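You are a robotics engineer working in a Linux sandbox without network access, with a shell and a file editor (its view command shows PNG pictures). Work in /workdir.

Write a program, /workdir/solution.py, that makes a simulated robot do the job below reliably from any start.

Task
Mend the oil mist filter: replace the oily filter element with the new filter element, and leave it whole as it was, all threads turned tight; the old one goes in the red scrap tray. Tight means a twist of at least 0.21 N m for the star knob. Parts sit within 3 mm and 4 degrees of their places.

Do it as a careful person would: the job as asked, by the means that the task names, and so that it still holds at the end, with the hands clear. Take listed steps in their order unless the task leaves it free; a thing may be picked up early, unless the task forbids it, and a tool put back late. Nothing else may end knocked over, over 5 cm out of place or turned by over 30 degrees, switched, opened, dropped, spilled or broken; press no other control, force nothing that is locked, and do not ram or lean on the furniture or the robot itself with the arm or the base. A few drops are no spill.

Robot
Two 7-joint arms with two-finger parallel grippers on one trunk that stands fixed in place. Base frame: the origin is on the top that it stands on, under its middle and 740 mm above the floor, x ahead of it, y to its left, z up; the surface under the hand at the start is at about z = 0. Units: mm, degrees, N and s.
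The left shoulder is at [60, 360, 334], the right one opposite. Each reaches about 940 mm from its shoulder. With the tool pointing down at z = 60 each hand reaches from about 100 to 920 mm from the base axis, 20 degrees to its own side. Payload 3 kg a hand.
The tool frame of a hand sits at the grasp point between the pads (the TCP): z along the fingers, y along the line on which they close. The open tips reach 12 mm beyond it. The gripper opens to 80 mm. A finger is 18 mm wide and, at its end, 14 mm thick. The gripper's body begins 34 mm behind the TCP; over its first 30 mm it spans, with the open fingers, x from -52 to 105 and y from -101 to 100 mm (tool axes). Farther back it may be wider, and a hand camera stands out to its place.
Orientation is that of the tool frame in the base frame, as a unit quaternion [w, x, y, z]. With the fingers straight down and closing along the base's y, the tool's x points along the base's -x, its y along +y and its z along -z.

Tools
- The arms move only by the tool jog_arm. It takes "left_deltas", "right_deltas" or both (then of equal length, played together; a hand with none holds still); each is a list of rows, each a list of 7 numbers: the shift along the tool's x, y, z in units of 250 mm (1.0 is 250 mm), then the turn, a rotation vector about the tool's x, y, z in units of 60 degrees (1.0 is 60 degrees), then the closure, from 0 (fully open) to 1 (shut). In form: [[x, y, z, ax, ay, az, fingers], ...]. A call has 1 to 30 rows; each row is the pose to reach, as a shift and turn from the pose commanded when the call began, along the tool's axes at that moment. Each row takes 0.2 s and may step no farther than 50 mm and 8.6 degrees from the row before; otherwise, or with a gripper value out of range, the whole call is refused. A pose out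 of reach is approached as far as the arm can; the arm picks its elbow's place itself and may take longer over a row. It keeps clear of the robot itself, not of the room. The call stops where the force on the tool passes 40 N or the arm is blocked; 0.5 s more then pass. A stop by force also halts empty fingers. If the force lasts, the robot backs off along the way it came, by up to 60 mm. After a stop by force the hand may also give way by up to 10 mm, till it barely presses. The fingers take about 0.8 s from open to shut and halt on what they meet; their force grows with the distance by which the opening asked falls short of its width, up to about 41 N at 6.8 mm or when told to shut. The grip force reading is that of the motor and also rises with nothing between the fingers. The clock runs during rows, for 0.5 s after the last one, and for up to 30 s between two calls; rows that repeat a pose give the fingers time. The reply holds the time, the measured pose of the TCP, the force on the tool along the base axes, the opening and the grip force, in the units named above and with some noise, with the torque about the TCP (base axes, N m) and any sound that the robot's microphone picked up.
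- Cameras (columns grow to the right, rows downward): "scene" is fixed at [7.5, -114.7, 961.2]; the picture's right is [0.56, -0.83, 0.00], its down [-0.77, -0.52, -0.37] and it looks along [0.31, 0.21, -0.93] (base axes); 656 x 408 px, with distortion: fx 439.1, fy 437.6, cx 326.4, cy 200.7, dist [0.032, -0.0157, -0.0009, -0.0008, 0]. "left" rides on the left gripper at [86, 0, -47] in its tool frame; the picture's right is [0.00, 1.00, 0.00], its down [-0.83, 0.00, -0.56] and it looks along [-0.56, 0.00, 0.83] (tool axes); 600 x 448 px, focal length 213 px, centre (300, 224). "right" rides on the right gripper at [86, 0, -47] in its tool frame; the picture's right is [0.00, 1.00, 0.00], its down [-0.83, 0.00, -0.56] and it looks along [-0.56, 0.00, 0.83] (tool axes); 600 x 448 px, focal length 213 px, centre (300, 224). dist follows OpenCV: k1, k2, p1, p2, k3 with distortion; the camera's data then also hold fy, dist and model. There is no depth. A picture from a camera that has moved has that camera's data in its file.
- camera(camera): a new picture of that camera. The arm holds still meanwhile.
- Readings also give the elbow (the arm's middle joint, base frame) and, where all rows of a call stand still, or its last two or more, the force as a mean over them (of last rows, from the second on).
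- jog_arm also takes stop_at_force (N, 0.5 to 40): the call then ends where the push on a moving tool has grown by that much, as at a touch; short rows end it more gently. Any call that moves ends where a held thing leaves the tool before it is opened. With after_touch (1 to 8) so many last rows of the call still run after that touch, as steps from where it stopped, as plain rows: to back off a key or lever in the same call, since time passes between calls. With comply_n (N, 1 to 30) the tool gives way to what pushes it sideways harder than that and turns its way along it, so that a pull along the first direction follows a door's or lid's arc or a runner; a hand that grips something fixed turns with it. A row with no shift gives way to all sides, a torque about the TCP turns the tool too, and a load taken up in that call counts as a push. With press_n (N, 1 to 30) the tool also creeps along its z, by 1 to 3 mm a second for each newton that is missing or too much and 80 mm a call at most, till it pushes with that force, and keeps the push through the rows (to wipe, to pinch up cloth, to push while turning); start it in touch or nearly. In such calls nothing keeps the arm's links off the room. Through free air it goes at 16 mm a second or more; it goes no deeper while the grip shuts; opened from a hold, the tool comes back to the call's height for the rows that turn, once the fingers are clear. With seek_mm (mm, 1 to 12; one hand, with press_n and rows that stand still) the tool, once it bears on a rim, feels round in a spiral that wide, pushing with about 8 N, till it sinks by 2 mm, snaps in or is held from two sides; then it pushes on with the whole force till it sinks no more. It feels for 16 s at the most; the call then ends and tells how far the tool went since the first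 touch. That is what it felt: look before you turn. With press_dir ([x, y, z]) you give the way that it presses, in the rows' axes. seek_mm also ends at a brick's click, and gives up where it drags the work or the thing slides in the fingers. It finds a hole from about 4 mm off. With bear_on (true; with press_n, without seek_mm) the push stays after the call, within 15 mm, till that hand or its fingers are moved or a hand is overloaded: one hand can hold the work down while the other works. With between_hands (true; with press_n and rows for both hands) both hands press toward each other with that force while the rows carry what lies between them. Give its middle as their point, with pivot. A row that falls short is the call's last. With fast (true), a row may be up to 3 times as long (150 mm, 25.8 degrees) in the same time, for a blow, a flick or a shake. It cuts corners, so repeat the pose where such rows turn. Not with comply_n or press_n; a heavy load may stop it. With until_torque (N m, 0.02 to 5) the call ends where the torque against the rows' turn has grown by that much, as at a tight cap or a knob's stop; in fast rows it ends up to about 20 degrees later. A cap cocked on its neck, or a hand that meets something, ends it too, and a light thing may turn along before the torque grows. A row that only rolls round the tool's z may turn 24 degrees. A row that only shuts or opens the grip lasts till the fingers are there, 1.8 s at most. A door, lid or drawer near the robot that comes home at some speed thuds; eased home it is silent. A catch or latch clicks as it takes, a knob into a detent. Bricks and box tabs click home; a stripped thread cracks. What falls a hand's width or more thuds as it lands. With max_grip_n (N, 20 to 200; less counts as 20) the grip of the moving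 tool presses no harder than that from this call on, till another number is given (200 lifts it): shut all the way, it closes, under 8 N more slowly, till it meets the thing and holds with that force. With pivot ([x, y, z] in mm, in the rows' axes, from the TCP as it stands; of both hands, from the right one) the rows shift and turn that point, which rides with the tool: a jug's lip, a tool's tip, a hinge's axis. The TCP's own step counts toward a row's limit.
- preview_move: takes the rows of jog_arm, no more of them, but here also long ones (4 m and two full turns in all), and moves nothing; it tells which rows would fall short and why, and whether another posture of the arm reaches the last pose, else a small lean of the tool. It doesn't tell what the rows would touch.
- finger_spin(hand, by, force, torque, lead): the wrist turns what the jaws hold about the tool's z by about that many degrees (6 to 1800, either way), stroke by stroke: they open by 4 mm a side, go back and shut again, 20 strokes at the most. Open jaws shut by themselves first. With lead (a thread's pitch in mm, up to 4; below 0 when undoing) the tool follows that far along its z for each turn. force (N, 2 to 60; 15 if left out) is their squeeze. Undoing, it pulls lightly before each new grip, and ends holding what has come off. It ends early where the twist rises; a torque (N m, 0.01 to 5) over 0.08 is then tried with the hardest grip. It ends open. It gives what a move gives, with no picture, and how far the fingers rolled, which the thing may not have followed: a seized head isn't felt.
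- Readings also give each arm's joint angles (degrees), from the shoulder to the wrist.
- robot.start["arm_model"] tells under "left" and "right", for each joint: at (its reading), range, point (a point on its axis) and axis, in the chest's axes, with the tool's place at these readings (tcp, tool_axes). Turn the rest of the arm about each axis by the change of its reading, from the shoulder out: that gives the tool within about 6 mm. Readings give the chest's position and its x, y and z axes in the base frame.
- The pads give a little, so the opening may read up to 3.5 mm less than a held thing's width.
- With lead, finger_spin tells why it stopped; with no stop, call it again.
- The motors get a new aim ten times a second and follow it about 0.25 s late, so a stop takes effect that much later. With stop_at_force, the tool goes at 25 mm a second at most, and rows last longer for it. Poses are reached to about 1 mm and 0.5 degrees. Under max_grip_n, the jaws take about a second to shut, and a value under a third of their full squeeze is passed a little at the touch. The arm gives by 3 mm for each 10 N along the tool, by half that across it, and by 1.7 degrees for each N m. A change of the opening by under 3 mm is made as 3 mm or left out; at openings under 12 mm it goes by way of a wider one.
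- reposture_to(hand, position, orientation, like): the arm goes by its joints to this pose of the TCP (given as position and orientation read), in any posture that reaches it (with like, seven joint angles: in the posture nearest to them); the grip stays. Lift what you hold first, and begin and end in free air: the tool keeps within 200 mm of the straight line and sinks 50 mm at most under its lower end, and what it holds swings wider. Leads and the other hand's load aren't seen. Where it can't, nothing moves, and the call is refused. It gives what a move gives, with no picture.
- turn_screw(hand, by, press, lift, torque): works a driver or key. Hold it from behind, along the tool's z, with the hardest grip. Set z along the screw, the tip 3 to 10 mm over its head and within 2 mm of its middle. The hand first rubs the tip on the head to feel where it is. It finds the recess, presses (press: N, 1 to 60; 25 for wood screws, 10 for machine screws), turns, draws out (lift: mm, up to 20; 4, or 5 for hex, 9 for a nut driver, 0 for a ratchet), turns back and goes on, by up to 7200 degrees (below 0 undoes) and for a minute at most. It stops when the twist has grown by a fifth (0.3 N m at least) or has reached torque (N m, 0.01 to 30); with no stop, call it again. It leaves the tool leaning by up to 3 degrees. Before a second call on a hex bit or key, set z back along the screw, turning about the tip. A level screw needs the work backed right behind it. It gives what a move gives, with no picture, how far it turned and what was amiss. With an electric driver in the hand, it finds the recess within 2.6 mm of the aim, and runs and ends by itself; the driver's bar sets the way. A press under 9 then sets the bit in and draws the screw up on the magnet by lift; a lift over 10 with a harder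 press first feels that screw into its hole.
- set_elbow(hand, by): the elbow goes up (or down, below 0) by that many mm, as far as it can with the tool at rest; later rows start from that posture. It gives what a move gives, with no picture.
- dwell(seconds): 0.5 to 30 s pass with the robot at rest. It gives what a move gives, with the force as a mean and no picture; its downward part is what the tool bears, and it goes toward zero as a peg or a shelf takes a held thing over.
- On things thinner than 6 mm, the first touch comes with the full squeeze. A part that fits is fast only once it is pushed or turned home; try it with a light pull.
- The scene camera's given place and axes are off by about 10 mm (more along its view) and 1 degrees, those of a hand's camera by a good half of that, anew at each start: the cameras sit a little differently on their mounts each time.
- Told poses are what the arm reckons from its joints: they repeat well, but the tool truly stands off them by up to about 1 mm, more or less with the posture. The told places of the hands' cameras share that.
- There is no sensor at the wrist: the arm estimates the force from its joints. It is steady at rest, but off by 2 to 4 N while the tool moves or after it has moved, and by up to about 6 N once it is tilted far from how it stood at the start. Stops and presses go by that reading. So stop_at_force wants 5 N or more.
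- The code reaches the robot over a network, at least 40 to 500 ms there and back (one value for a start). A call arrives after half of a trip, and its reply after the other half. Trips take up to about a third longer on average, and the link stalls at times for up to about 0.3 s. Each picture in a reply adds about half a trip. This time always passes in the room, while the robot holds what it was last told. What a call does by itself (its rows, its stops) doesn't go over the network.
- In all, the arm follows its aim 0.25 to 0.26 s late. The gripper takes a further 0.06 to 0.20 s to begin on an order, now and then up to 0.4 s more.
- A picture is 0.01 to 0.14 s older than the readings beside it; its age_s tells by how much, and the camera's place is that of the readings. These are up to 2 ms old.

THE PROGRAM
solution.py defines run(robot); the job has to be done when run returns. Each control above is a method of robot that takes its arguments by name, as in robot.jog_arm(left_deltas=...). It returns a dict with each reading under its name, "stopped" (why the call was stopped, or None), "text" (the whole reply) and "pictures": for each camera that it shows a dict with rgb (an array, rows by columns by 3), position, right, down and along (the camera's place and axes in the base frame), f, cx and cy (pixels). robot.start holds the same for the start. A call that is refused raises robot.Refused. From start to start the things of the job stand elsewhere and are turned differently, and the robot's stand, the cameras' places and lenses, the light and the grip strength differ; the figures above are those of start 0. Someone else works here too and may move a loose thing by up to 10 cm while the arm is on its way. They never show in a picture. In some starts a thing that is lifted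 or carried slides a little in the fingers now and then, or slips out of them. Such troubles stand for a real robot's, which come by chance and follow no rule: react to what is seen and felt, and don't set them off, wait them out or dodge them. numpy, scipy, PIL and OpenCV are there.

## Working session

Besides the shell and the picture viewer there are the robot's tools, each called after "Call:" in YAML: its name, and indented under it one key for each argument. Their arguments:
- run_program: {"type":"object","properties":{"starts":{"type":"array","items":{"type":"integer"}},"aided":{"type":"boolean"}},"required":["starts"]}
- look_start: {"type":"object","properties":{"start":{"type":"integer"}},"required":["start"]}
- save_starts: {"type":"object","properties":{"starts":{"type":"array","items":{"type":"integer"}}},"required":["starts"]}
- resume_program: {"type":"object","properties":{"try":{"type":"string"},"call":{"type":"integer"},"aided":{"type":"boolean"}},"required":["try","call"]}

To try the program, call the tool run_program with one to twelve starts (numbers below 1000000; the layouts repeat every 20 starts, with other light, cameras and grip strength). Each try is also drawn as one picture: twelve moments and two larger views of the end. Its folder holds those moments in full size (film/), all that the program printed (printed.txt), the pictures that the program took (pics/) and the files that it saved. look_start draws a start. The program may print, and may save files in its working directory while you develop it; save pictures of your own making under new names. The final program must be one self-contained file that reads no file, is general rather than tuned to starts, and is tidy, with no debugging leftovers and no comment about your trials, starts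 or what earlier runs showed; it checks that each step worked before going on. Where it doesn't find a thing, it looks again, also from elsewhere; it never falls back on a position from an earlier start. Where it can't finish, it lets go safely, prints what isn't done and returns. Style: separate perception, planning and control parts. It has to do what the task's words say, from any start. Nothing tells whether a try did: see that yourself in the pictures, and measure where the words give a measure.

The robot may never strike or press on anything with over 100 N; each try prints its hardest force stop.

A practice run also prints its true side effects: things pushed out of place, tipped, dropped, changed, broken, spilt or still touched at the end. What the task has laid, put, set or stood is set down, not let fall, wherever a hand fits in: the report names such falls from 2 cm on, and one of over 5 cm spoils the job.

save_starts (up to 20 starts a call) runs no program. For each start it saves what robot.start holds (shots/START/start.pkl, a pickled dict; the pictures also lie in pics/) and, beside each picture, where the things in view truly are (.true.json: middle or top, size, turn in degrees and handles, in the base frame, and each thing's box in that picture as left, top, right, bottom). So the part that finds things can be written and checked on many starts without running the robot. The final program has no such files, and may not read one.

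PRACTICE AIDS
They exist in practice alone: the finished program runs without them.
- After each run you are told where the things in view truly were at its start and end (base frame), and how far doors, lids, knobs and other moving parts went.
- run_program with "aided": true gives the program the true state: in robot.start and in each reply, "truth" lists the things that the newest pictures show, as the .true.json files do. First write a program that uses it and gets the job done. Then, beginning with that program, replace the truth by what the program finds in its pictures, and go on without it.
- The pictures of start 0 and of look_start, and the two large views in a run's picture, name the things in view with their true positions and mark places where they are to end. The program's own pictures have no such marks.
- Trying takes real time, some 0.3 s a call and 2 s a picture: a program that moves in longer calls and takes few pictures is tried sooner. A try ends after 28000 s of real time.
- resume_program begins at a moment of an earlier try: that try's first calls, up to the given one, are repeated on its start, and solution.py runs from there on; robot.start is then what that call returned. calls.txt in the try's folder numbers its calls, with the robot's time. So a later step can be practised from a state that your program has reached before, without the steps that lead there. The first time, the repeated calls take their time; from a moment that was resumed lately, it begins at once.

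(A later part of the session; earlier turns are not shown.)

```bash
cd /workdir && cat src/a_geometry.py src/b_models.py src/d_planning.py dev.py build.sh
```

```text
"""Mends the oil mist filter: swaps its element, builds it up again and tightens the star knob.

Perception fits outline models to the pictures of the hand cameras, planning keeps the hand
clear of a height map of the table, and control checks each step by sight and by touch.
Units are mm, degrees, N and N m; a stance is a tool pose as (x, y, z, yaw, pitch).
"""
from contextlib import suppress
from dataclasses import dataclass
from functools import cached_property, partial
from itertools import product

import cv2
import numpy as np
from scipy import ndimage
from scipy.spatial.transform import Rotation


# ---------------------------------------------------------------------------------- geometry

def frame(position=(0, 0, 0), axes=np.eye(3)):
    matrix = np.eye(4)
    matrix[:3, :3], matrix[:3, 3] = axes, position
    return matrix


def inverse(pose):
    return frame(-pose[:3, 3] @ pose[:3, :3], pose[:3, :3].T)


def moved(pose, points):
    return np.asarray(points, float) @ pose[:3, :3].T + pose[:3, 3]


def turned(yaw, tilt=0.0):
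    """Axes that are tilted about y and then turned about the vertical."""
    angles = np.stack(np.broadcast_arrays(yaw, tilt), -1)
    return Rotation.from_euler("ZY", angles, degrees=True).as_matrix()


def nudge(change):
    """The pose for a small shift and rotation vector."""
    return frame(change[:3], Rotation.from_rotvec(change[3:], degrees=True).as_matrix())


def bearing(vector):
    return np.degrees(np.arctan2(vector[..., 1], vector[..., 0]))


def wrapped(angle, about=0.0):
    return about + (angle - about + 180) % 360 - 180


def distance(one, other):
    """The level distance between points."""
    return np.linalg.norm(np.asarray(one)[..., :2] - np.asarray(other)[..., :2], axis=-1)


def lattice(*axes):
    return np.array(list(product(*axes)), float)


def steps(reach, step):
    """Evenly spaced values from -reach to reach."""
    return np.arange(-(reach // step), reach // step + 1) * float(step)


def cylinder(radius, low, high):
    angle = np.linspace(0, 2 * np.pi, 48, endpoint=False)
    return np.array([(radius * np.cos(a), radius * np.sin(a), z) for z in {low, high} for a in angle])


def tool_pose(stance):
    """At yaw 0 the camera is on the robot's side of the hand; a pitch above 0 lifts that side."""
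    stance = np.asarray(stance, float)
    pose = np.zeros(stance.shape[:-1] + (4, 4))
    pose[..., :3, :3] = turned(stance[..., 3], stance[..., 4] + 180)
    pose[..., :3, 3], pose[..., 3, 3] = stance[..., :3], 1
    return pose


def stance_of(pose, near_yaw):
    yaw = wrapped(bearing(pose[:3, 1]) - 90, near_yaw)
    along = pose[:3, 2] @ turned(yaw)
    return np.array([*pose[:3, 3], yaw, np.degrees(np.arctan2(-along[0], -along[2]))])


def line(start, goal, step, turn=7.5):
    """The stances after start that lead straight to goal."""
    way = np.asarray(goal, float) - start
    count = max(np.linalg.norm(way[:3]) / step, np.linalg.norm(way[3:]) / turn, 1)
    return np.linspace(start, goal, int(np.ceil(count)) + 1)[1:]


# ------------------------------------------------------------------------------------ models

FULL_OPENING = 80.0
PALM = 34.0           # from the grasp point back to the gripper's body
PLATE_TOP = 9.0
TRAY_FLOOR = 4.0
ROD_TOP = 120.5
THREAD_START = 115.6  # height of the knob's foot where its thread begins to take
THREAD_PITCH = 1.0
UPRIGHT = 10.0        # the most tilt at which a part counts as standing

CELL = 4.0
TABLE = np.stack(np.meshgrid(np.arange(-60, 680, CELL), np.arange(-560, 560, CELL), indexing="ij"), -1)


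@dataclass(eq=False)
class Thing:
    """Convex solids over a foot at z = 0, each with the weight that its outline has in a fit.

    A solid of weight 0 only hides others, and one of a weight between 0 and 1 is clear.
    """
    name: str
    radius: float
    height: float
    solids: list
    pose: np.ndarray = None
    orange: bool = False
    reversible: bool = False

    @property
    def foot(self):
        return self.pose[:3, 3]

    @property
    def middle(self):
        return self.at(self.height / 2)

    @property
    def tilt(self):
        return np.degrees(np.arccos(np.clip(self.pose[2, 2], -1, 1)))

    @cached_property
    def corners(self):
        return np.vstack([corners for corners, _ in self.solids])

    def at(self, height):
        return moved(self.pose, (0, 0, height))

    def resting(self, place, yaw=0.0, tilt=0.0):
        """The pose with the middle over place and the lowest point as high as place."""
        axes = turned(yaw, tilt)
        offset = (*axes[:2, 2] * self.height / 2, (self.corners @ axes[2]).min())
        return frame(np.subtract(place, offset), axes)


@dataclass(eq=False)
class Part(Thing):
    """A round part that goes on the filter's rod."""
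    seat: float = 0.0    # height of its foot in the whole filter
    grip: tuple = ()     # height over its foot and width where it is taken upright
    waists: tuple = ()   # the heights at which it is widest, for other grasps
    squeeze: float = 200.0

    @property
    def opening(self):
        return min(2 * self.radius + 24, FULL_OPENING)

    def rests(self, place):
        """Poses with the axis in all directions at a place."""
        return [self.resting(place, yaw, tilt) for tilt in range(0, 181, 15)
                for yaw in np.linspace(0, 360, max(round(24 * np.sin(np.radians(tilt))), 1), endpoint=False)]


def filter_base():
    return Thing("filter", 55, 39, [
        (cylinder(3, 39, ROD_TOP), 0), (cylinder(35, 9, 39), 0), (lattice((-13, 13), (-57, 57), (10, 33)), 0),
        (lattice((-48.5, -36.7), (-44.4, 44.4), (9,)), 1), (lattice((-49, 49), (-69, 69), (0, PLATE_TOP)), 1)])


def whole_filter():
    return Thing("filter", 55, 135, [
        (cylinder(17.5, 121, 135), 0), (cylinder(8, 110, 121), 0),
        (cylinder(28.8, 106, 110), 1), (cylinder(28.5, 39, 106), 0), *filter_base().solids[1:]])


def scrap_tray():
    rounded = [cylinder(8, 0, 28) + (x, y, 0) for x, y in lattice((-57, 57), (-47, 47))]
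    return Thing("scrap tray", 55, 28, [(np.vstack(rounded), 1)])


def star_knob():
    head = np.vstack([cylinder(15.7, 13, 23.7), cylinder(14, 26, 26)])
    return Part("star knob", 16.5, 26, [(head, 1), (cylinder(7.4, 0, 13), 1)],
                seat=109, grip=(19, 31.5), waists=(19,))


def filter_dome():
    lid = [(cylinder(3.5, 76, 76), 1), (cylinder(28.8, 72.2, 76), 1)]
    return Part("dome", 29.3, 76, [*lid, (cylinder(29.3, 0, 72.2), 0.6)],
                seat=34, grip=(66, 57.5), waists=(62, 38, 14), squeeze=20)


def pressure_disc():
    bore = [(cylinder(3.25, 20, 20), 1), (cylinder(3.25, 0, 0), 1)]
    body = [(cylinder(8.9, 7.7, 20), 1), (cylinder(22.3, 5, 7.7), 1), (cylinder(9.3, 0, 5), 1)]
    return Part("pressure disc", 22.3, 20, bore + body, orange=True, seat=85, grip=(22, 16.5), waists=(6.4,))


def filter_element(name):
    bore = [(cylinder(10.5, 56, 56), 1), (cylinder(10.5, 0, 0), 1)]
    body = [(cylinder(22, 52.4, 56), 1), (cylinder(21.6, 3.6, 52.4), 1), (cylinder(22, 0, 3.6), 1)]
    return Part(name, 22, 56, bore + body, reversible=True, seat=34, grip=(55, 43), waists=(44, 28, 12))


def hand_boxes(opening):
    """The hand as ranges along the tool's axes: both fingers, then body, camera and wrist."""
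    half = opening / 2
    fingers = [((-10, 10), (side * half, side * (half + width)), heights)
               for side in (-1, 1) for width, heights in ((15, (-12, 12)), (27, (-PALM, -12)))]
    return fingers + [((-35, 35), (-101, 101), (-45, -PALM)), ((-52, 35), (-101, 101), (-100, -45)),
                      ((35, 105), (-30, 30), (-80, -50)), ((-60, 60), (-60, 60), (-220, -100))]


class Scene:
    """What is known of the things of the job; a pose is None till its thing has been found."""

    def __init__(self):
        self.base, self.tray = filter_base(), scrap_tray()
        self.knob, self.dome, self.disc = star_knob(), filter_dome(), pressure_disc()
        self.old, self.new = filter_element("oily element"), filter_element("new element")
        self.parts = [self.knob, self.dome, self.disc, self.old, self.new]
        self.surroundings = np.zeros(TABLE.shape[:2])

    @property
    def axis(self):
        return self.base.foot[:2]

    def besides(self, *excluded):
        return [thing for thing in (self.base, self.tray, *self.parts)
                if thing not in excluded and thing.pose is not None]

    def seat_of(self, part):
        return frame((*self.axis, part.seat))

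    def on_rod(self, part):
        return distance(part.foot, self.axis) < 5 and part.tilt < UPRIGHT and part.foot[2] > part.seat - 5

    def seated(self, part):
        return self.on_rod(part) and part.foot[2] < part.seat + 4 and part.tilt < 4

    def in_tray(self, part):
        x, y, z = moved(inverse(self.tray.pose), part.middle)
        return abs(x) < 55 and abs(y) < 45 and z < 38

    def on_table(self, part):
        return part.tilt < UPRIGHT and part.foot[2] < 3 and not self.in_tray(part)


# ---------------------------------------------------------------------------------- planning

HOVER = 165.0               # height of the grasp point for looking down and for travel
MARGINS = (2, 8, 16, 26)    # clearances of the hand that plans are ranked by
PITCHES = np.arange(-45, 66, 5.0)


@dataclass
class Reach:
    """Where an arm works well: away from its shoulder, and within the range of its wrist."""
    shoulder: np.ndarray
    side: int

    def mid_yaw(self, places):
        return bearing(np.asarray(places)[..., :2] - self.shoulder) + 45 * self.side

    def covers(self, places):
        return distance(places, self.shoulder) > 316

    def allows(self, stances):
        wrists = stances[:, :3] - 200 * tool_pose(stances)[:, :3, 2]
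        return self.covers(wrists) & (abs(stances[:, 3] - self.mid_yaw(stances)) < 123)

    def strain(self, stances):
        """A cost for a twisted wrist and for a hand that leans toward the shoulder."""
        inward = np.sin(np.radians(stances[:, 4])) * -np.cos(np.radians(stances[:, 3] - self.mid_yaw(stances) + 45 * self.side))
        return 0.02 * abs(stances[:, 3] - self.mid_yaw(stances)) + 30 * inward.clip(0)

    def arc(self, start, goal):
        """The stances from start to goal on a way that bends round the shoulder."""
        path = line(start, goal, 25)
        radii = np.linspace(distance(start, self.shoulder), distance(goal, self.shoulder), len(path) + 1)[1:]
        path[:, :2] = self.shoulder + (path[:, :2] - self.shoulder) * (radii / distance(path, self.shoulder))[:, None]
        return path


def hand_points(*openings):
    """Points all over the outside of the hand, in the tool frame."""
    boxes = dict.fromkeys(ranges for opening in openings for ranges in hand_boxes(opening))
    points = []
    for ranges in boxes:
        spacing = 10 if ranges[2][0] >= -PALM else 18
        spans = [np.linspace(*ends, int(np.ceil(abs(ends[1] - ends[0]) / spacing)) + 1) for ends in ranges]
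        grid = lattice(*spans)
        points.append(grid[np.isin(grid[:, 0], ranges[0]) | np.isin(grid[:, 1], ranges[1]) | (grid[:, 2] == ranges[2][1])])
    return np.vstack(points)


def at_cells(grid, places):
    cells = np.rint((places[..., :2] - TABLE[0, 0]) / CELL).astype(int)
    return grid[cells[..., 0].clip(0, grid.shape[0] - 1), cells[..., 1].clip(0, grid.shape[1] - 1)]


def footprint(corners):
    mask = np.zeros(TABLE.shape[:2], np.uint8)
    cells = np.rint(16 * (corners[:, 1::-1] - TABLE[0, 0, ::-1]) / CELL).astype(np.int32)
    return cv2.fillConvexPoly(mask, cv2.convexHull(cells), 1, shift=4) > 0


class Room:
    """A height map of all that the hand must keep clear of while it handles a part."""

    def __init__(self, scene, part=None, tray_filled=False):
        heights = scene.surroundings.copy()
        if scene.tray.pose is not None:
            heights[footprint(moved(scene.tray.pose, scene.tray.corners))] = scene.tray.height
            load = scene.old.height if tray_filled else 0
            heights[footprint(moved(scene.tray.pose, scene.tray.corners * 0.88))] = TRAY_FLOOR + load
        for corners in solids_of(scene.besides(part, scene.tray)):
            heights = np.maximum(heights, footprint(corners) * corners[:, 2].max())
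        self.free = ndimage.distance_transform_edt(heights == 0) * CELL
        self.grown = []
        for margin in MARGINS:
            cells = steps(margin, CELL)
            grown = cv2.dilate(heights, np.uint8(np.hypot(cells, cells[:, None]) <= margin + 1))
            self.grown.append(grown + np.where(grown > PLATE_TOP + 1, min(margin, 8), 1))

    def lowest(self, stances, points, level):
        """For each stance the least height at which points that ride with the tool keep a margin."""
        offsets = np.float32(points) @ np.float32(tool_pose(stances)[:, :3, :3]).transpose(0, 2, 1)
        return (at_cells(self.grown[level], stances[:, None, :2] + offsets[..., :2]) - offsets[..., 2]).max(1)

    def clearance(self, stances, points):
        """The widest margin that each stance keeps on its way straight down; 0 if it keeps none."""
        margins, left = np.zeros(len(stances)), np.arange(len(stances))
        for level, margin in enumerate(MARGINS):
            if len(left):
                batches = np.array_split(left, len(left) // 1000 + 1)
                left = left[np.concatenate([self.lowest(stances[b], points, level) <= stances[b, 2] for b in batches])]
                margins[left] = margin
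        return margins


def ranked(stances, scores):
    """Indices of the usable stances, best first, without the near doubles of better ones."""
    order = np.argsort(-scores)[:np.isfinite(scores).sum()]
    _, first = np.unique(np.rint(stances[order] / (60, 60, 1000, 15, 15)), axis=0, return_index=True)
    return order[np.sort(first)][:30]


def route(reach, room, hub, start, goal, points):
    """The stances of a safe way: straight up, by way of the hub unless the goal is near, straight down."""
    corners = [start, goal]
    if distance(start, goal) > 30 or abs(goal[3] - start[3]) > 20:
        corners[1:1] = [np.array([*hub, 0, yaw, 0]) for yaw in (start[3], goal[3])]
    corners = np.array(corners) * (1, 1, 0, 1, 1)
    level = np.vstack([corners[:1], *(reach.arc(one, other) for one, other in zip(corners, corners[1:]))])
    level[:, 2] = max(room.lowest(level, points, 2).max() + 10, HOVER, goal[2])
    path = np.vstack([line(start, level[0], 25), level, line(level[-1], goal, 25)])
    return path[abs(np.diff(path, axis=0, prepend=[start])).max(1) > 0.5]


@dataclass
class Grasp:
    stance: np.ndarray
    in_hand: np.ndarray   # the part's pose in the tool frame
    width: float          # None where the part will shift as the fingers close
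    opening: float
    plain: bool           # upright and from straight above, as it must be held to go on the rod


def plain_grasp(part, yaw):
    stance = np.array([*part.at(part.grip[0]), yaw, 0])
    return Grasp(stance, frame((0, 0, part.grip[0]), turned(0, 180)), part.grip[1], part.opening, True)


def best_pitch(part, in_hand):
    """The pitch at which a held part is set down most upright, and the tilt that it has then."""
    pitches = np.arange(PITCHES[0], PITCHES[-1] + 1)
    up = turned(0, pitches + 180)[:, 2]
    hand = np.vstack([lattice(*ranges) for ranges in hand_boxes(part.opening)])
    clear = (hand @ up.T).min(0) > (moved(in_hand, part.corners) @ up.T).min(0) + 3
    upward = up @ in_hand[:3, 2]
    tilts = np.degrees(np.arccos(np.clip(abs(upward) if part.reversible else upward, -1, 1)))
    best = np.argmin(tilts + 0.2 * abs(pitches) + 1000 * ~clear)
    return pitches[best], tilts[best]


def plan_grasps(reach, room, part):
    """Grasps of a loose part, best first: plain ones, else those that help most to stand it up."""
    mid_yaw = reach.mid_yaw(part.middle)
    yaws = wrapped(bearing(part.pose[:3, 2]) + np.arange(0, 360, 15), mid_yaw)
    grasps = [plain_grasp(part, yaw) for yaw in yaws] if part.tilt < UPRIGHT else []
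    costs = [0.0] * len(grasps)
    for yaw in yaws:
        across = turned(yaw)[:, 1]
        square = abs(across @ part.pose[:3, 2]) < 0.17
        width = np.ptp(part.corners @ (across @ part.pose[:3, :3]))
        if width > FULL_OPENING - 8:
            continue
        for waist, pitch, rise in product(part.waists if square else [part.height / 2], PITCHES, (0, 4, 8, 11)):
            stance = np.array([*part.at(waist) + (0, 0, rise), yaw, pitch])
            in_hand = inverse(tool_pose(stance)) @ part.pose
            x, _, z = moved(in_hand, (0, 0, waist))
            if abs(x) > 7 or z > 10 or moved(in_hand, part.corners)[:, 2].min() < 3 - PALM:
                continue
            grasps.append(Grasp(stance, in_hand, width if square else None, min(width + 20, FULL_OPENING), False))
            costs.append(30 + rise + 0.15 * abs(pitch) + (0.6 * best_pitch(part, in_hand)[1] if square else 90))
    stances, openings = np.array([grasp.stance for grasp in grasps]), np.array([grasp.opening for grasp in grasps])
    margins = np.zeros(len(grasps))
    for opening in np.unique(openings.round()):
        chosen = openings.round() == opening
        margins[chosen] = room.clearance(stances[chosen], hand_points(opening, opening - 20))
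    scores = margins + 12 * (margins > 2) - costs - reach.strain(stances)
    return [grasps[i] for i in ranked(stances, np.where(reach.allows(stances) & (margins > 0), scores, -np.inf))]


def plan_set_downs(reach, room, part, in_hand, places, merits):
    """Stances that set a held part down with its middle over one of the places, best first."""
    pitch, tilt = best_pitch(part, in_hand)
    twists = np.arange(-120, 121, 15)
    places, merits = np.repeat(places, len(twists), 0), np.repeat(merits, len(twists))
    yaws = reach.mid_yaw(places) + np.resize(twists, len(places))
    axes = turned(yaws, pitch + 180)
    stances = np.c_[places - axes @ moved(in_hand, (0, 0, part.height / 2)), yaws, np.full(len(yaws), pitch)]
    stances[:, 2] = places[:, 2] - (moved(in_hand, part.corners) @ axes[0, 2]).min()
    usable = reach.allows(stances) & reach.covers(places)
    margins = np.zeros(len(stances))
    margins[usable] = room.clearance(stances[usable], hand_points(part.opening))
    radial = abs(np.einsum("ni,ni->n", axes @ in_hand[:3, 2], turned(reach.mid_yaw(places) - 45 * reach.side)[:, :, 0]))
    scores = margins + merits - reach.strain(stances) - 15 * radial * (tilt > 30)
    return list(stances[ranked(stances, np.where(margins > 2, scores, -np.inf))])


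def free_places(scene, room, part, reaches):
    """Places on the table where a part can wait, with merits for room, nearness and easy reach."""
    places = at_height(scene.axis + lattice(steps(260, 20), steps(260, 20)), 0)
    spare = at_cells(room.free, places) - part.radius
    shoulders = np.array([distance(places, reach.shoulder) for reach in reaches])
    merits = 0.5 * spare.clip(0, 55) - 0.04 * distance(places, scene.axis) + 4 * (shoulders.min(0) > 330)
    usable = (spare > 25) & (shoulders.min(0) > 250) & (places[:, 0] > 110)
    return places[usable], merits[usable]


def tray_places(scene):
    offsets = lattice(steps(24, 12), steps(14, 14), [TRAY_FLOOR])
    return moved(scene.tray.pose, offsets), -0.3 * distance(offsets, (0, 0))


def plan_lookouts(reach, room, hub, place, height, twist):
    """Stances to look down from, over a place or else as near to it as there is room."""
    places = np.linspace(place[:2], hub, 6)
    stances = np.c_[at_height(places, height), reach.mid_yaw(places) + twist, np.zeros(len(places))]
    usable = reach.allows(stances) & (room.clearance(stances, hand_points(FULL_OPENING)) >= 16)
    return list(stances[usable])


# ---- DEV ONLY
import pickle, os, time, traceback, sys
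np.set_printoptions(precision=1, suppress=True, linewidth=200)
NAMES={'star knob':'star knob','dome':'filter dome','pressure disc':'pressure disc','oily element':'oily filter element','new element':'new filter element','scrap tray':'red scrap tray'}
LOG=open('log.txt','w');DEV=dict(n=0,truth={},job=None)
def log(*a): print(round(DEV['job'].hand.reading['time_s']) if DEV['job'] else 0,*a,file=LOG,flush=True)
def _look(self):
    r=dict(self.robot.camera(camera=self.name));DEV['n']+=1
    for t in r.get('truth',[]):
        if 'centre' in t: DEV['truth'][t['name']]=t
    r['arm']=self.reading;r['hand']=self.name;r['mount']=self.camera.mount;r['told']=self.camera.told
    st=[f.name for f in traceback.extract_stack()[:-1] if f.name not in('<lambda>',)][-1]
    sc=DEV['job'].scene;r['poses']={t.name:t.pose for t in sc.besides()}
    pickle.dump(r,open(f"my_{DEV['n']:03d}_{st}.pkl",'wb'))
    return View(self.camera,r['pictures'][self.name],self.opening)
Hand.look=_look
def wrapfit(name,get):
    f=globals()[name]
    def g(*a,**k):
        t0=time.time();fit=f(*a,**k);th=get(a);s=''
        if fit.pose is not None:
            mid=moved(fit.pose,(0,0,th.height/2));t=DEV['truth'].get(NAMES.get(th.name))
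            s=f'{mid} tilt {np.degrees(np.arccos(np.clip(fit.pose[2,2],-1,1))):.0f}'+(f" err {mid-t['centre']} tt {t['tilt']}" if t else '')
        log(f"#{DEV['n']}",name,th.name,f'sup {fit.support:.2f} ev {fit.evidence:.0f}',s,f'{time.time()-t0:.1f}s');return fit
    globals()[name]=g
for n_ in ('find_standing','find_anyhow','track','track_on_rod'): wrapfit(n_,lambda a:a[2])
wrapfit('track_in_hand',lambda a:a[1]);wrapfit('find_tray',lambda a:a[1].tray);wrapfit('find_filter',lambda a:whole_filter());wrapfit('calibrate',lambda a:whole_filter())
def wrapm(cls,name,post):
    f=getattr(cls,name)
    def g(self,*a,**k):
        r=f(self,*a,**k);post(self,a,k,r);return r
    setattr(cls,name,g)
wrapm(Hand,'feel_down',lambda s,a,k,r:log('feel',round(a[0],1),r,s.position,s.reading[s.name+'_ft_force']))
wrapm(Hand,'_note',lambda s,a,k,r:r or log('  stop',s.name,s.reading['stopped'],s.position,'goal',a[1],s.reading[s.name+'_moment'],s.reading['text'].split('\n')[-1][:120] if not s.reading['stopped'] else ''))
wrapm(Job,'choose',lambda s,a,k,r:log('choose',s.hand.name,*( (r.stance,r.width,r.plain) if isinstance(r,Grasp) else (r,))))
wrapm(Job,'close_on',lambda s,a,k,r:log('closed',a[0].name,s.hand.opening,s.hand.position,s.hand.reading[s.hand.name+'_finger_force']))
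wrapm(Hand,'can_follow',lambda s,a,k,r:r or log('  cannot',a[0][-1]))
wrapm(Job,'prepare',lambda s,a,k,r:np.save('surr.npy',s.scene.surroundings))
_init=Job.__init__
def _i(s,r): _init(s,r);DEV['job']=s
Job.__init__=_i
_run=run
def run(robot):
    t0=time.process_time()
    try: _run(robot)
    except Exception: print(traceback.format_exc()[-900:])
    print('cpu',round(time.process_time()-t0))
#!/bin/bash
# ./build.sh [extra dev files]
cat src/[a-f]_*.py "$@" > solution.py && python -c "import ast;ast.parse(open('solution.py').read())" && wc -l solution.py
```

```bash
cd /workdir && cat src/c_perception.py
```

```text
# -------------------------------------------------------------------------------- perception

FOUND = 0.5      # support of a fit that leaves no doubt
PRESENT = 0.32   # support that confirms a thing at the place where it is expected


def at_height(places, height):
    return np.concatenate([places, np.full(places.shape[:-1] + (1,), float(height))], -1)


def sample(image, pixels):
    flat = pixels.reshape(-1, pixels.shape[-2], 2).astype(np.float32)
    values = cv2.remap(image, flat, None, cv2.INTER_LINEAR, borderMode=cv2.BORDER_REPLICATE)
    return values.reshape(pixels.shape[:-1] + image.shape[2:])


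def picture_pose(picture):
    axes = np.array([picture["right"], picture["down"], picture["along"]]).T
    return frame(picture["position"], Rotation.from_matrix(axes).as_matrix())


class Camera:
    """A hand camera, with its place in the tool frame as told and as calibrated."""

    def __init__(self, picture, tool):
        self.told = self.mount = inverse(tool) @ picture_pose(picture)
        self.focal, self.centre = picture["f"], np.array([picture["cx"], picture["cy"]])


class View:
    """A picture of a hand camera and the maps that are drawn from it."""

    def __init__(self, camera, picture, opening):
        self.camera, self.opening = camera, opening
        self.tool = picture_pose(picture) @ inverse(camera.told)
        self.smooth = cv2.GaussianBlur(picture["rgb"].astype(np.float32), (0, 0), 0.9)

    @property
    def pose(self):
        return self.tool @ self.camera.mount

    def project(self, points):
        local = moved(inverse(self.pose), points)
        return self.camera.centre + self.camera.focal * local[..., :2] / np.maximum(local[..., 2:], 5)

    @cached_property
    def bands(self):
        """Brightness and two hues, scaled so that the grain is alike in light and shade."""
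        red, green, blue = np.moveaxis(np.sqrt(self.smooth + 10), -1, 0)
        return np.dstack([(red + green + blue) / 3, 2.5 * (green - (red + blue) / 2), blue - red])

    @cached_property
    def grain(self):
        """The edge direction at each pixel as a vector of twice its angle, 1 long at a clear edge."""
        down, right = np.gradient(self.bands, axis=(0, 1))
        across, along, mixed = (right * right).sum(-1), (down * down).sum(-1), (right * down).sum(-1)
        return np.dstack([across - along, 2 * mixed]) / (across + along + 0.012)[..., None]

    @cached_property
    def rough_grain(self):
        return cv2.GaussianBlur(self.grain, (0, 0), 1.2)

    @cached_property
    def hues(self):
        """Greenness and blueness, each as a difference from that of the table."""
        red, green, blue = np.moveaxis(np.log(self.smooth + 4), -1, 0)
        greenness, blueness = green - (red + blue) / 2, blue - red
        table = greenness > np.percentile(greenness, 60)
        return greenness - np.median(greenness[table]), blueness - np.median(blueness[table])

    @cached_property
    def foreign(self):
        """Near 1 where a pixel does not have the table's colour."""
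        greenness, blueness = self.hues
        return np.clip(np.maximum((-greenness - 0.035) / 0.04, (abs(blueness) - 0.15) / 0.1), 0, 1)

    @cached_property
    def red(self):
        return np.clip((-self.hues[0] - 0.25) / 0.15, 0, 1)

    @cached_property
    def stray(self):
        """Near 1 where a pixel shows neither the table nor the tray."""
        return self.foreign * (1 - self.red)

    @cached_property
    def orange(self):
        return np.clip((-self.hues[1] - 0.3) / 0.2, 0, 1) * (1 - self.red)

    def open_sight(self, solids, margin=2):
        """1 at the pixels where neither the hand nor one of the solids is."""
        mask = np.zeros(self.smooth.shape[:2], np.uint8)
        mask[4:-4, 4:-4] = 1
        hand = [moved(self.tool, lattice(*ranges)) for ranges in hand_boxes(self.opening)[:5]]
        for corners in [*hand, *solids]:
            cv2.fillConvexPoly(mask, cv2.convexHull(np.rint(self.project(corners)).astype(np.int32)), 0)
        return cv2.erode(mask, np.ones((2 * margin + 1,) * 2, np.uint8)).astype(np.float32)

    def sight_of(self, point, others):
        """The pixels at which nothing known stands between the camera and the point."""
        eye = self.pose[:3, 3]
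        return self.open_sight([corners for corners in solids_of(others) if corners[:, 2].max() > point[2]
                                and np.linalg.norm(corners.mean(0) - eye) < np.linalg.norm(point - eye) + 20])


def solids_of(things):
    return [moved(thing.pose, corners) for thing in things for corners, _ in thing.solids]


def inside(pixels, hull, margin):
    side = np.roll(hull, -1, 0) - hull
    normal = np.c_[side[:, 1], -side[:, 0]] / (np.linalg.norm(side, axis=1, keepdims=True) + 1e-9)
    return (pixels @ normal.T - (hull * normal).sum(1)).max(-1) < margin


class Outline:
    """The points of a thing that should show as edges in a view, with their normals there."""

    def __init__(self, view, thing, pose, sight, spacing=2.5):
        eye = moved(inverse(pose), view.pose[:3, 3])[2]
        nearest_first = sorted(thing.solids, key=lambda solid: (
            max(solid[0][:, 2].min() - eye, eye - solid[0][:, 2].max()), np.ptp(solid[0][:, 2])))
        hulls, rows = [], []
        for corners, weight in nearest_first:
            pixels = view.project(moved(pose, corners))
            ring = cv2.convexHull(pixels.astype(np.float32), returnPoints=False).ravel()
            hull, corners = pixels[ring], corners[ring]
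            side = np.roll(hull, -1, 0) - hull
            length = np.linalg.norm(side, axis=1) + 1e-9
            ends = np.cumsum(length)
            along = np.arange(spacing / 2, ends[-1], max(spacing, ends[-1] / 300))
            k = np.searchsorted(ends, along)
            share = 1 - ((ends[k] - along) / length[k])[:, None]
            shown = np.full(len(k), weight > 0)
            for cover in hulls:
                shown &= ~inside(hull[k] + share * side[k], cover, 1.5)
            points = corners[k] + share * (np.roll(corners, -1, 0) - corners)[k]
            rows.append(np.c_[points, side[k, ::-1] * (1, -1) / length[k, None], np.full(len(k), weight)][shown])
            if weight in (0, 1):
                hulls.append(hull)
        rows = np.vstack([np.zeros((1, 6)), *rows])
        self.view, self.points, self.normal = view, rows[:, :3], rows[:, 3:5]
        self.pixels = view.project(moved(pose, self.points))
        self.whole = rows[:, 5]
        self.weight = self.whole * sample(sight, self.pixels)

    def agreement(self, grain, pixels):
        """From -1 to 1: how well the picture's edges at the pixels run along the outline."""
        x, y = self.normal.T
        return (sample(grain, pixels) * np.c_[x * x - y * y, 2 * x * y]).sum(-1)

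    def nearest_edges(self, reach, slack):
        """For each point the pixel of the best edge along its normal, and how clear that edge is.

        The outline as a whole may first slide by slack pixels to where it agrees best.
        """
        slid = self.pixels + lattice(steps(slack, 1), steps(slack, 1))[:, None]
        start = slid[(self.agreement(self.view.rough_grain, slid) @ self.weight).argmax()]
        offsets = steps(reach + 0.5, 0.5)
        pixels = start + offsets[:, None, None] * self.normal
        tangent = self.normal[:, ::-1] * (1, -1)
        step = sum(side * sample(self.view.bands, pixels + 0.7 * side * self.normal + along * tangent)
                   for side in (-1, 1) for along in (-1.2, 0, 1.2)) / 3
        contrast = np.linalg.norm(step, axis=-1)
        before, peak, after, offsets = contrast[:-2], contrast[1:-1], contrast[2:], offsets[1:-1]
        peaks = np.where((peak >= before) & (peak > after), peak, 0)
        best = (peaks * np.exp(-0.5 * (offsets[:, None] / reach) ** 2)).argmax(0), np.arange(len(self.points))
        fine = 0.25 * (after - before)[best] / np.maximum((2 * peak - before - after)[best], 1e-6)
        offset = offsets[best[0]] + np.clip(fine, -0.25, 0.25)
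        return start + offset[:, None] * self.normal, np.clip((peaks[best] - 0.1) / 0.2, 0, 1)


@dataclass
class Fit:
    pose: np.ndarray
    support: float    # mean agreement of the outline with the pictures: about 0 by chance
    evidence: float   # the agreement beyond a doubtful one, summed over the outline


def refine(views, thing, start, spread, others=(), basis=np.eye(3), mount_spread=(0,) * 6, slacks=()):
    """Fits a pose to the edges in the views, and with mount_spread their camera's mount too.

    The spreads tell how far each shift and turn may be off, for the thing along the basis axes.
    """
    camera, first_mount = views[0].camera, views[0].camera.mount
    pivot = frame(moved(start, (0, 0, thing.height / 2)), basis)
    spread = np.array([*spread, *mount_spread], float)
    free = np.eye(12)[spread > 0]
    firmness = spread[spread > 0] ** -2

    def placed(state):
        change = state @ free
        camera.mount = first_mount @ nudge(change[6:])
        return pivot @ nudge(change[:6]) @ inverse(pivot) @ start

    def outlines_at(state):
        pose = placed(state)
        return [Outline(view, thing, pose, view.sight_of(pivot[:3, 3], others)) for view in views]

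    def across(outlines, state):
        pose = placed(state)
        return np.concatenate([(o.view.project(moved(pose, o.points)) * o.normal).sum(1) for o in outlines])

    state = np.zeros(len(free))
    for reach, slack in [*((5, slack) for slack in slacks), (3, 0), (2.5, 0), (2, 0), (1.5, 0)]:
        outlines = outlines_at(state)
        edges = [outline.nearest_edges(reach, slack) for outline in outlines]
        trust = np.concatenate([o.weight * clear for o, (_, clear) in zip(outlines, edges)])
        now = across(outlines, state)
        miss = np.concatenate([(o.normal * pixels).sum(1) for o, (pixels, _) in zip(outlines, edges)]) - now
        slope = np.stack([across(outlines, state + small) - now for small in 0.02 * np.eye(len(state))], 1) / 0.02
        step = np.zeros(len(state))
        for scale in reach * np.array([4, 1, 0.5, 0.3, 0.3, 0.3]):
            weight = trust / (1 + ((miss - slope @ step) / scale) ** 2)
            step = np.linalg.solve(slope.T @ (slope * weight[:, None]) + np.diag(firmness),
                                   slope.T @ (weight * miss) - firmness * state)
        state += step
    outlines = outlines_at(state)
    agreed = sum(o.agreement(o.view.grain, o.pixels) @ o.weight for o in outlines)
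    length = sum(o.weight.sum() for o in outlines)
    if thing.orange:
        tinted = sum(sample(o.view.orange, o.pixels - 2 * o.normal) @ o.weight for o in outlines)
        agreed *= min(2 * tinted / (length + 1), 1)
    return Fit(placed(state), agreed / (length + 10), agreed - 0.3 * length)


def locate(views, thing, poses, shifts, spread, others=(), basis=np.eye(3), keep=1):
    """Tries each pose at each shift along the basis axes and refines the best few."""
    shifts = shifts @ basis.T
    middle = (0, 0, thing.height / 2)
    sights = [view.sight_of(moved(poses[0], middle), others) for view in views]
    ranked = []
    for pose in poses:
        score, centre = 0, moved(pose, middle)
        for view, sight in zip(views, sights):
            outline = Outline(view, thing, pose, sight, spacing=4)
            pixels = outline.pixels + (view.project(centre + shifts) - view.project(centre))[:, None]
            score += (sample(sight, pixels) * (outline.agreement(view.rough_grain, pixels) - 0.2)) @ outline.whole
        ranked.append((score.max(), frame(shifts[score.argmax()]) @ pose))
    kept = []
    for _, pose in sorted(ranked, key=lambda entry: -entry[0]):
        if all(pose[:3, 2] @ other[:3, 2] < 0.95 for other in kept):
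            kept.append(pose)
    return best_of(refine(views, thing, pose, spread, others, basis) for pose in kept[:keep])


def best_of(fits):
    return max(fits, key=lambda fit: fit.evidence, default=Fit(None, 0, 0))


def table_maps(views, colour, known, heights):
    """For each table cell at each height the least of a colour in the views that see it, else -1."""
    points = np.stack([at_height(TABLE, height) for height in heights])
    least = np.full(points.shape[:-1], 2.0)
    for view in views:
        shown = np.where(view.open_sight(solids_of(known)) > 0, getattr(view, colour), 2)
        least = np.minimum(least, sample(shown.astype(np.float32), view.project(points)))
    return np.where(least > 1, -1, least)


def blobs(views, colour, known, radius, count, free=True):
    """The places where a patch of a colour and of about that radius stands out most."""
    marks = table_maps(views, colour, known, [12])[0].clip(0) * free
    core, halo = (ndimage.gaussian_filter(marks, share * radius / CELL) for share in (0.6, 1.5))
    score = core - 1.3 * halo
    peaks = (score == ndimage.maximum_filter(score, int(2 * radius / CELL))) & (score > 0.04)
    return at_height(TABLE[peaks][np.argsort(-score[peaks])][:count], 0)


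def level_shifts(reach, step):
    return lattice(steps(reach, step), steps(reach, step), [0])


def find_filter(views):
    """Finds the whole filter with a camera that is not yet calibrated, so at a free height."""
    model = whole_filter()
    return best_of(locate(views, model, [model.resting(place, yaw) for yaw in range(0, 360, 10)],
                          lattice(steps(24, 3), steps(24, 3), steps(16, 8)), (5, 5, 5, 0, 0, 5))
                   for place in blobs(views, "stray", [], model.radius, 4))


def calibrate(views, pose):
    """Fits the mount of the views' camera and the pose of the whole filter together."""
    return refine(views, whole_filter(), frame((*pose[:2, 3], 0), pose[:3, :3]), (10, 10, 0, 0, 0, 5),
                  mount_spread=(6, 6, 8, 1, 1, 1), slacks=(20, 6))


def find_tray(views, scene):
    tray, others = scene.tray, scene.besides(scene.tray)
    return best_of(locate(views, tray, [tray.resting(place, yaw) for yaw in range(0, 180, 6)],
                          level_shifts(27, 3), (5, 5, 0, 0, 0, 5), others)
                   for place in blobs(views, "red", [], tray.radius, 2))


def find_standing(views, scene, part):
    others = scene.besides(part)
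    return best_of(locate(views, part, [frame(place)], level_shifts(24, 3), (5, 5, 0, 0, 0, 0), others)
                   for place in blobs(views, "stray", others, part.radius, 10))


def find_anyhow(views, scene, part, places=None):
    """Looks for a part in any pose: where something stray lies, on the filter and on its plate."""
    others, spread, fits = scene.besides(part, scene.tray), (3, 3, 1.5, 4, 4, 10), []
    if places is None:
        stack = [other for other in others if other is scene.base or scene.on_rod(other)]
        places = [*blobs(views, "stray", others, part.radius, 3, scene.surroundings == 0),
                  (*scene.axis, max(other.at(other.height)[2] for other in stack)),
                  *moved(scene.base.pose, lattice((-25, 25), (-45, 45), [PLATE_TOP]))]
        fits.append(locate(views, part, [scene.seat_of(part)], lattice(steps(4, 2), steps(4, 2), range(0, 22, 2)),
                           spread, others))
    fits += [locate(views, part, part.rests(place), level_shifts(27, 3), spread, others, keep=8) for place in places]
    fit = best_of(fits)
    if part.reversible and fit.pose is not None and fit.pose[2, 2] < 0:
        fit.pose = fit.pose @ frame((0, 0, part.height), turned(0, 180))
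    return fit


def track(views, scene, thing):
    """Measures the place of a thing that should rest about where it is believed to be."""
    spread = (3, 3, 0, 0, 0, 3 if thing is scene.tray else 0)
    return locate(views, thing, [thing.pose], level_shifts(12, 1.5), spread, scene.besides(thing, scene.tray))


def track_on_rod(views, scene, part):
    return locate(views, part, [scene.seat_of(part)], lattice([0], [0], np.arange(-3, 24, 1.5)), (0.7, 0.7, 3, 0, 0, 0))


def track_in_hand(view, part, in_hand):
    """Measures how far a held part has slid along the fingers."""
    return locate([view], part, [view.tool @ in_hand], lattice([0], [0], range(-3, 17)), (0.3, 0.3, 3, 0, 0.5, 0),
                  basis=view.tool[:3, :3])


def carve_surroundings(views, scene):
    """Heights of all that is not part of the job: space is free where a view sees the table through it."""
    heights = np.arange(0, 290, 10.0)
    maps = table_maps(views, "foreign", scene.besides(), heights)
    taken = ndimage.binary_opening(ndimage.binary_fill_holes(ndimage.binary_closing(maps[0] > 0.5, iterations=2)))
    tops = (((maps > 0.3) | (maps < 0)) * heights[:, None, None]).max(0) + 10
    return taken * ndimage.grey_closing(tops, 5)
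```

```bash
cd /workdir && grep -n "stop " runs/022_start0/log.txt | cut -c1-20,150-420 | head -50; sed -n 1,80p runs/022_start0/calls.txt | cut -c1-160
```

```text
4:62   stop left stoose is now the measured one [568.3 139.3 420.6] goal [ 560.    0.  420. -150.    0.] [-0.14, 0.05, 0.09] 
5:63   stop left stoose is now the measured one [570.  130.5 421.4] goal [ 560.    0.  420. -150.    0.] [0.32, 0.04, 0.23] 
6:65   stop left stoose is now the measured one [572.9  97.2 422.7] goal [ 560. -180.  420. -150.    0.] [-0.06, -0.14, 0.05] 
24:244   stop right ine, as far along as the tool got [140.2 -20.2  19.2] goal [140.  -19.9   7.   31.8   0. ] [-0.27, 0.08, 0.01] 
31:273   stop right ine, as far along as the tool got [220.2 160.7  66.1] goal [220.  160.1  54.  117.9   0. ] [-0.16, -0.01, 0.06] 
38:299   stop right ine, as far along as the tool got [120.2  80.3  21.6] goal [120.   80.1  10.   67.2   0. ] [-0.23, 0.27, 0.11] 
48:328   stop right ine, as far along as the tool got [ 315.8 -167.2   59. ] goal [ 315.9 -167.4   47.    22.     0. ] [-0.09, 0.34, -0.07] 
59:376   stop right ne, as far along as the tool got [260.3   0.4  88.9] goal [259.2   0.2  84.  105.9   0. ] [-0.21, 0.1, 0.08] 
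68:413   stop right ine, as far along as the tool got [260.1   1.1 107.1] goal [260.1   0.4 102.  105.9   0. ] [-0.09, 0.1, -0.04] 
77:450   stop right ne, as far along as the tool got [260.2   0.5  99.5] goal [260.1   0.9  93.  105.9   0. ] [-0.12, 0.06, 0.12] 
86:487   stop right ne, as far along as the tool got [259.6  -0.2 134.4] goal [260.    0.1 123.  225.9   0. ] [0.08, 0.21, 0.06] 
90:509   stop right ] goal [259.6  -0.2 132.4 -13.8   0. ] [-0.16, 0.2, 0.15] 
92:529   stop right ded pose is now the measured one [259.9   0.3 131.6] goal [260.2   0.  131.7 -73.8  -0.1] [-0.38, -0.25, -0.13] 
94:549   stop right ded pose is now the measured one [259.8   0.4 131.4] goal [259.9   0.3 130.8 -73.8   2. ] [-0.22, -0.28, -0.13] 
96:568   stop right ded pose is now the measured one [260.   -0.1 129.9] goal [259.8   0.4 130.6 -73.8   3.4] [-0.15, 0.4, -0.08] 
98:589   stop right ded pose is now the measured one [260.1  -0.2 129.2] goal [260.   -0.1 129.1 -73.8   3.2] [0.17, 0.02, -0.15] 
100:608   stop rightnded pose is now the measured one [259.9   0.1 128.4] goal [260.1  -0.2 128.4 -73.8   3.4] [0.12, -0.36, -0.06] 
102:624   stop right.9] goal [259.9   0.1 127.6 -73.8   3.6] [0.2, 0.23, -0.23] 
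104:631   stop right8] goal [260.    0.  126.7 166.2   3.5] [0.29, 0.31, -0.23] 
106:646   stop right4] goal [259.9   0.  126.1 -13.8   3.6] [-0.47, -0.08, -0.42] 
108:650   stop right2] goal [260.   -0.2 126.2 166.2   3.6] [-0.56, -0.36, -0.15] 
110:667   stop right2] goal [259.9  -0.3 125.5 -13.8   3.6] [-0.14, -0.36, 0.05] 
112:671   stop right1] goal [260.3   0.1 126.  166.2   3.6] [-0.24, 0.04, -0.23] 
114:687   stop right2] goal [260.2   0.1 125.4 -13.8   3.6] [-0.08, -0.42, 0.16] 
116:691   stop right ] goal [260.4   0.3 126.  166.2   3.6] [-0.54, -0.39, 0.12] 
133:878   stop rightline, as far along as the tool got [319.9 140.7  19.5] goal [320.  140.1   7.  107.5   0. ] [-0.03, 0.12, -0.01] 
142:913   stop rightine, as far along as the tool got [260.    0.5 134.6] goal [261.4   0.3 123.  225.9   0. ] [-0.44, -0.01, -0.02] 
148:964   stop right.4] goal [260.    0.5 131.3 -14.5   0.1] [-0.16, 0.16, -0.22] 
150:982   stop rightnded pose is now the measured one [260.3  -0.3 132.5] goal [259.8  -0.6 130.6 -74.5  -0.2] [-0.51, 0.45, -0.16] 
155:1030   stop righ.4] goal [260.3  -0.3 129.7 -14.5   0.2] [0.05, 0.16, -0.23] 
157:1035   stop righ.4] goal [259.8   0.  130.2 165.5   0.4] [0.29, 0.07, 0.05] 
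159:1051   stop righ.6] goal [259.9   0.1 129.7 -14.5   0.3] [0.21, 0.12, -0.47] 
161:1056   stop righ.5] goal [259.9   0.  130.4 165.5   0.4] [-0.49, 0.11, -0.37] 
1 1.2 s jog_arm
2 5.1 s jog_arm
3 6.1 s jog_arm
4 7.6 s reposture_to
5 8.7 s jog_arm
6 10.5 s jog_arm
7 11.4 s jog_arm
8 11.5 s camera
9 12.5 s jog_arm
10 14.8 s jog_arm
11 15.8 s jog_arm
12 15.8 s camera
13 16.8 s jog_arm
14 19.2 s jog_arm
15 20.1 s jog_arm
16 20.2 s camera
17 23.6 s jog_arm
18 27.3 s jog_arm
19 29.1 s jog_arm
20 30.4 s reposture_to
21 33.5 s jog_arm
22 33.6 s camera
23 38.5 s jog_arm
24 39.7 s jog_arm
25 39.7 s camera
26 41.6 s jog_arm
27 41.7 s camera
28 44.7 s jog_arm
29 44.7 s camera
30 47.7 s jog_arm
31 47.8 s camera
32 50.8 s jog_arm
33 50.8 s camera
34 52.5 s jog_arm
35 55.0 s jog_arm
36 58.6 s jog_arm
37 59.5 s jog_arm
38 59.6 s camera
39 60.6 s jog_arm
40 61.9 s jog_arm
41 62.9 s jog_arm
42 63.0 s camera
43 63.9 s jog_arm
44 65.1 s jog_arm
45 68.2 s jog_arm
46 68.3 s camera
47 69.3 s jog_arm
48 72.8 s jog_arm
49 74.6 s jog_arm
50 78.0 s jog_arm
51 79.7 s jog_arm
52 84.9 s jog_arm
53 85.8 s jog_arm
54 87.2 s reposture_to
55 88.2 s jog_arm
56 93.3 s jog_arm
57 95.1 s jog_arm
58 97.0 s reposture_to
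59 99.0 s jog_arm
60 99.0 s camera
61 104.0 s jog_arm
62 105.2 s jog_arm
63 105.2 s camera
64 107.1 s jog_arm
65 107.2 s camera
66 110.1 s jog_arm
67 110.2 s camera
68 113.2 s jog_arm
69 113.2 s camera
70 116.2 s jog_arm
71 116.3 s camera
72 118.0 s jog_arm
73 119.1 s jog_arm
74 120.2 s reposture_to
75 120.2 s camera
76 121.7 s jog_arm
77 122.8 s jog_arm
78 125.3 s jog_arm
79 126.7 s jog_arm
80 129.7 s jog_arm
```

```bash
cd /workdir; grep -n -i -A28 "def screw\|def tighten" e4.py | head -120
```

```text
(no output)
```

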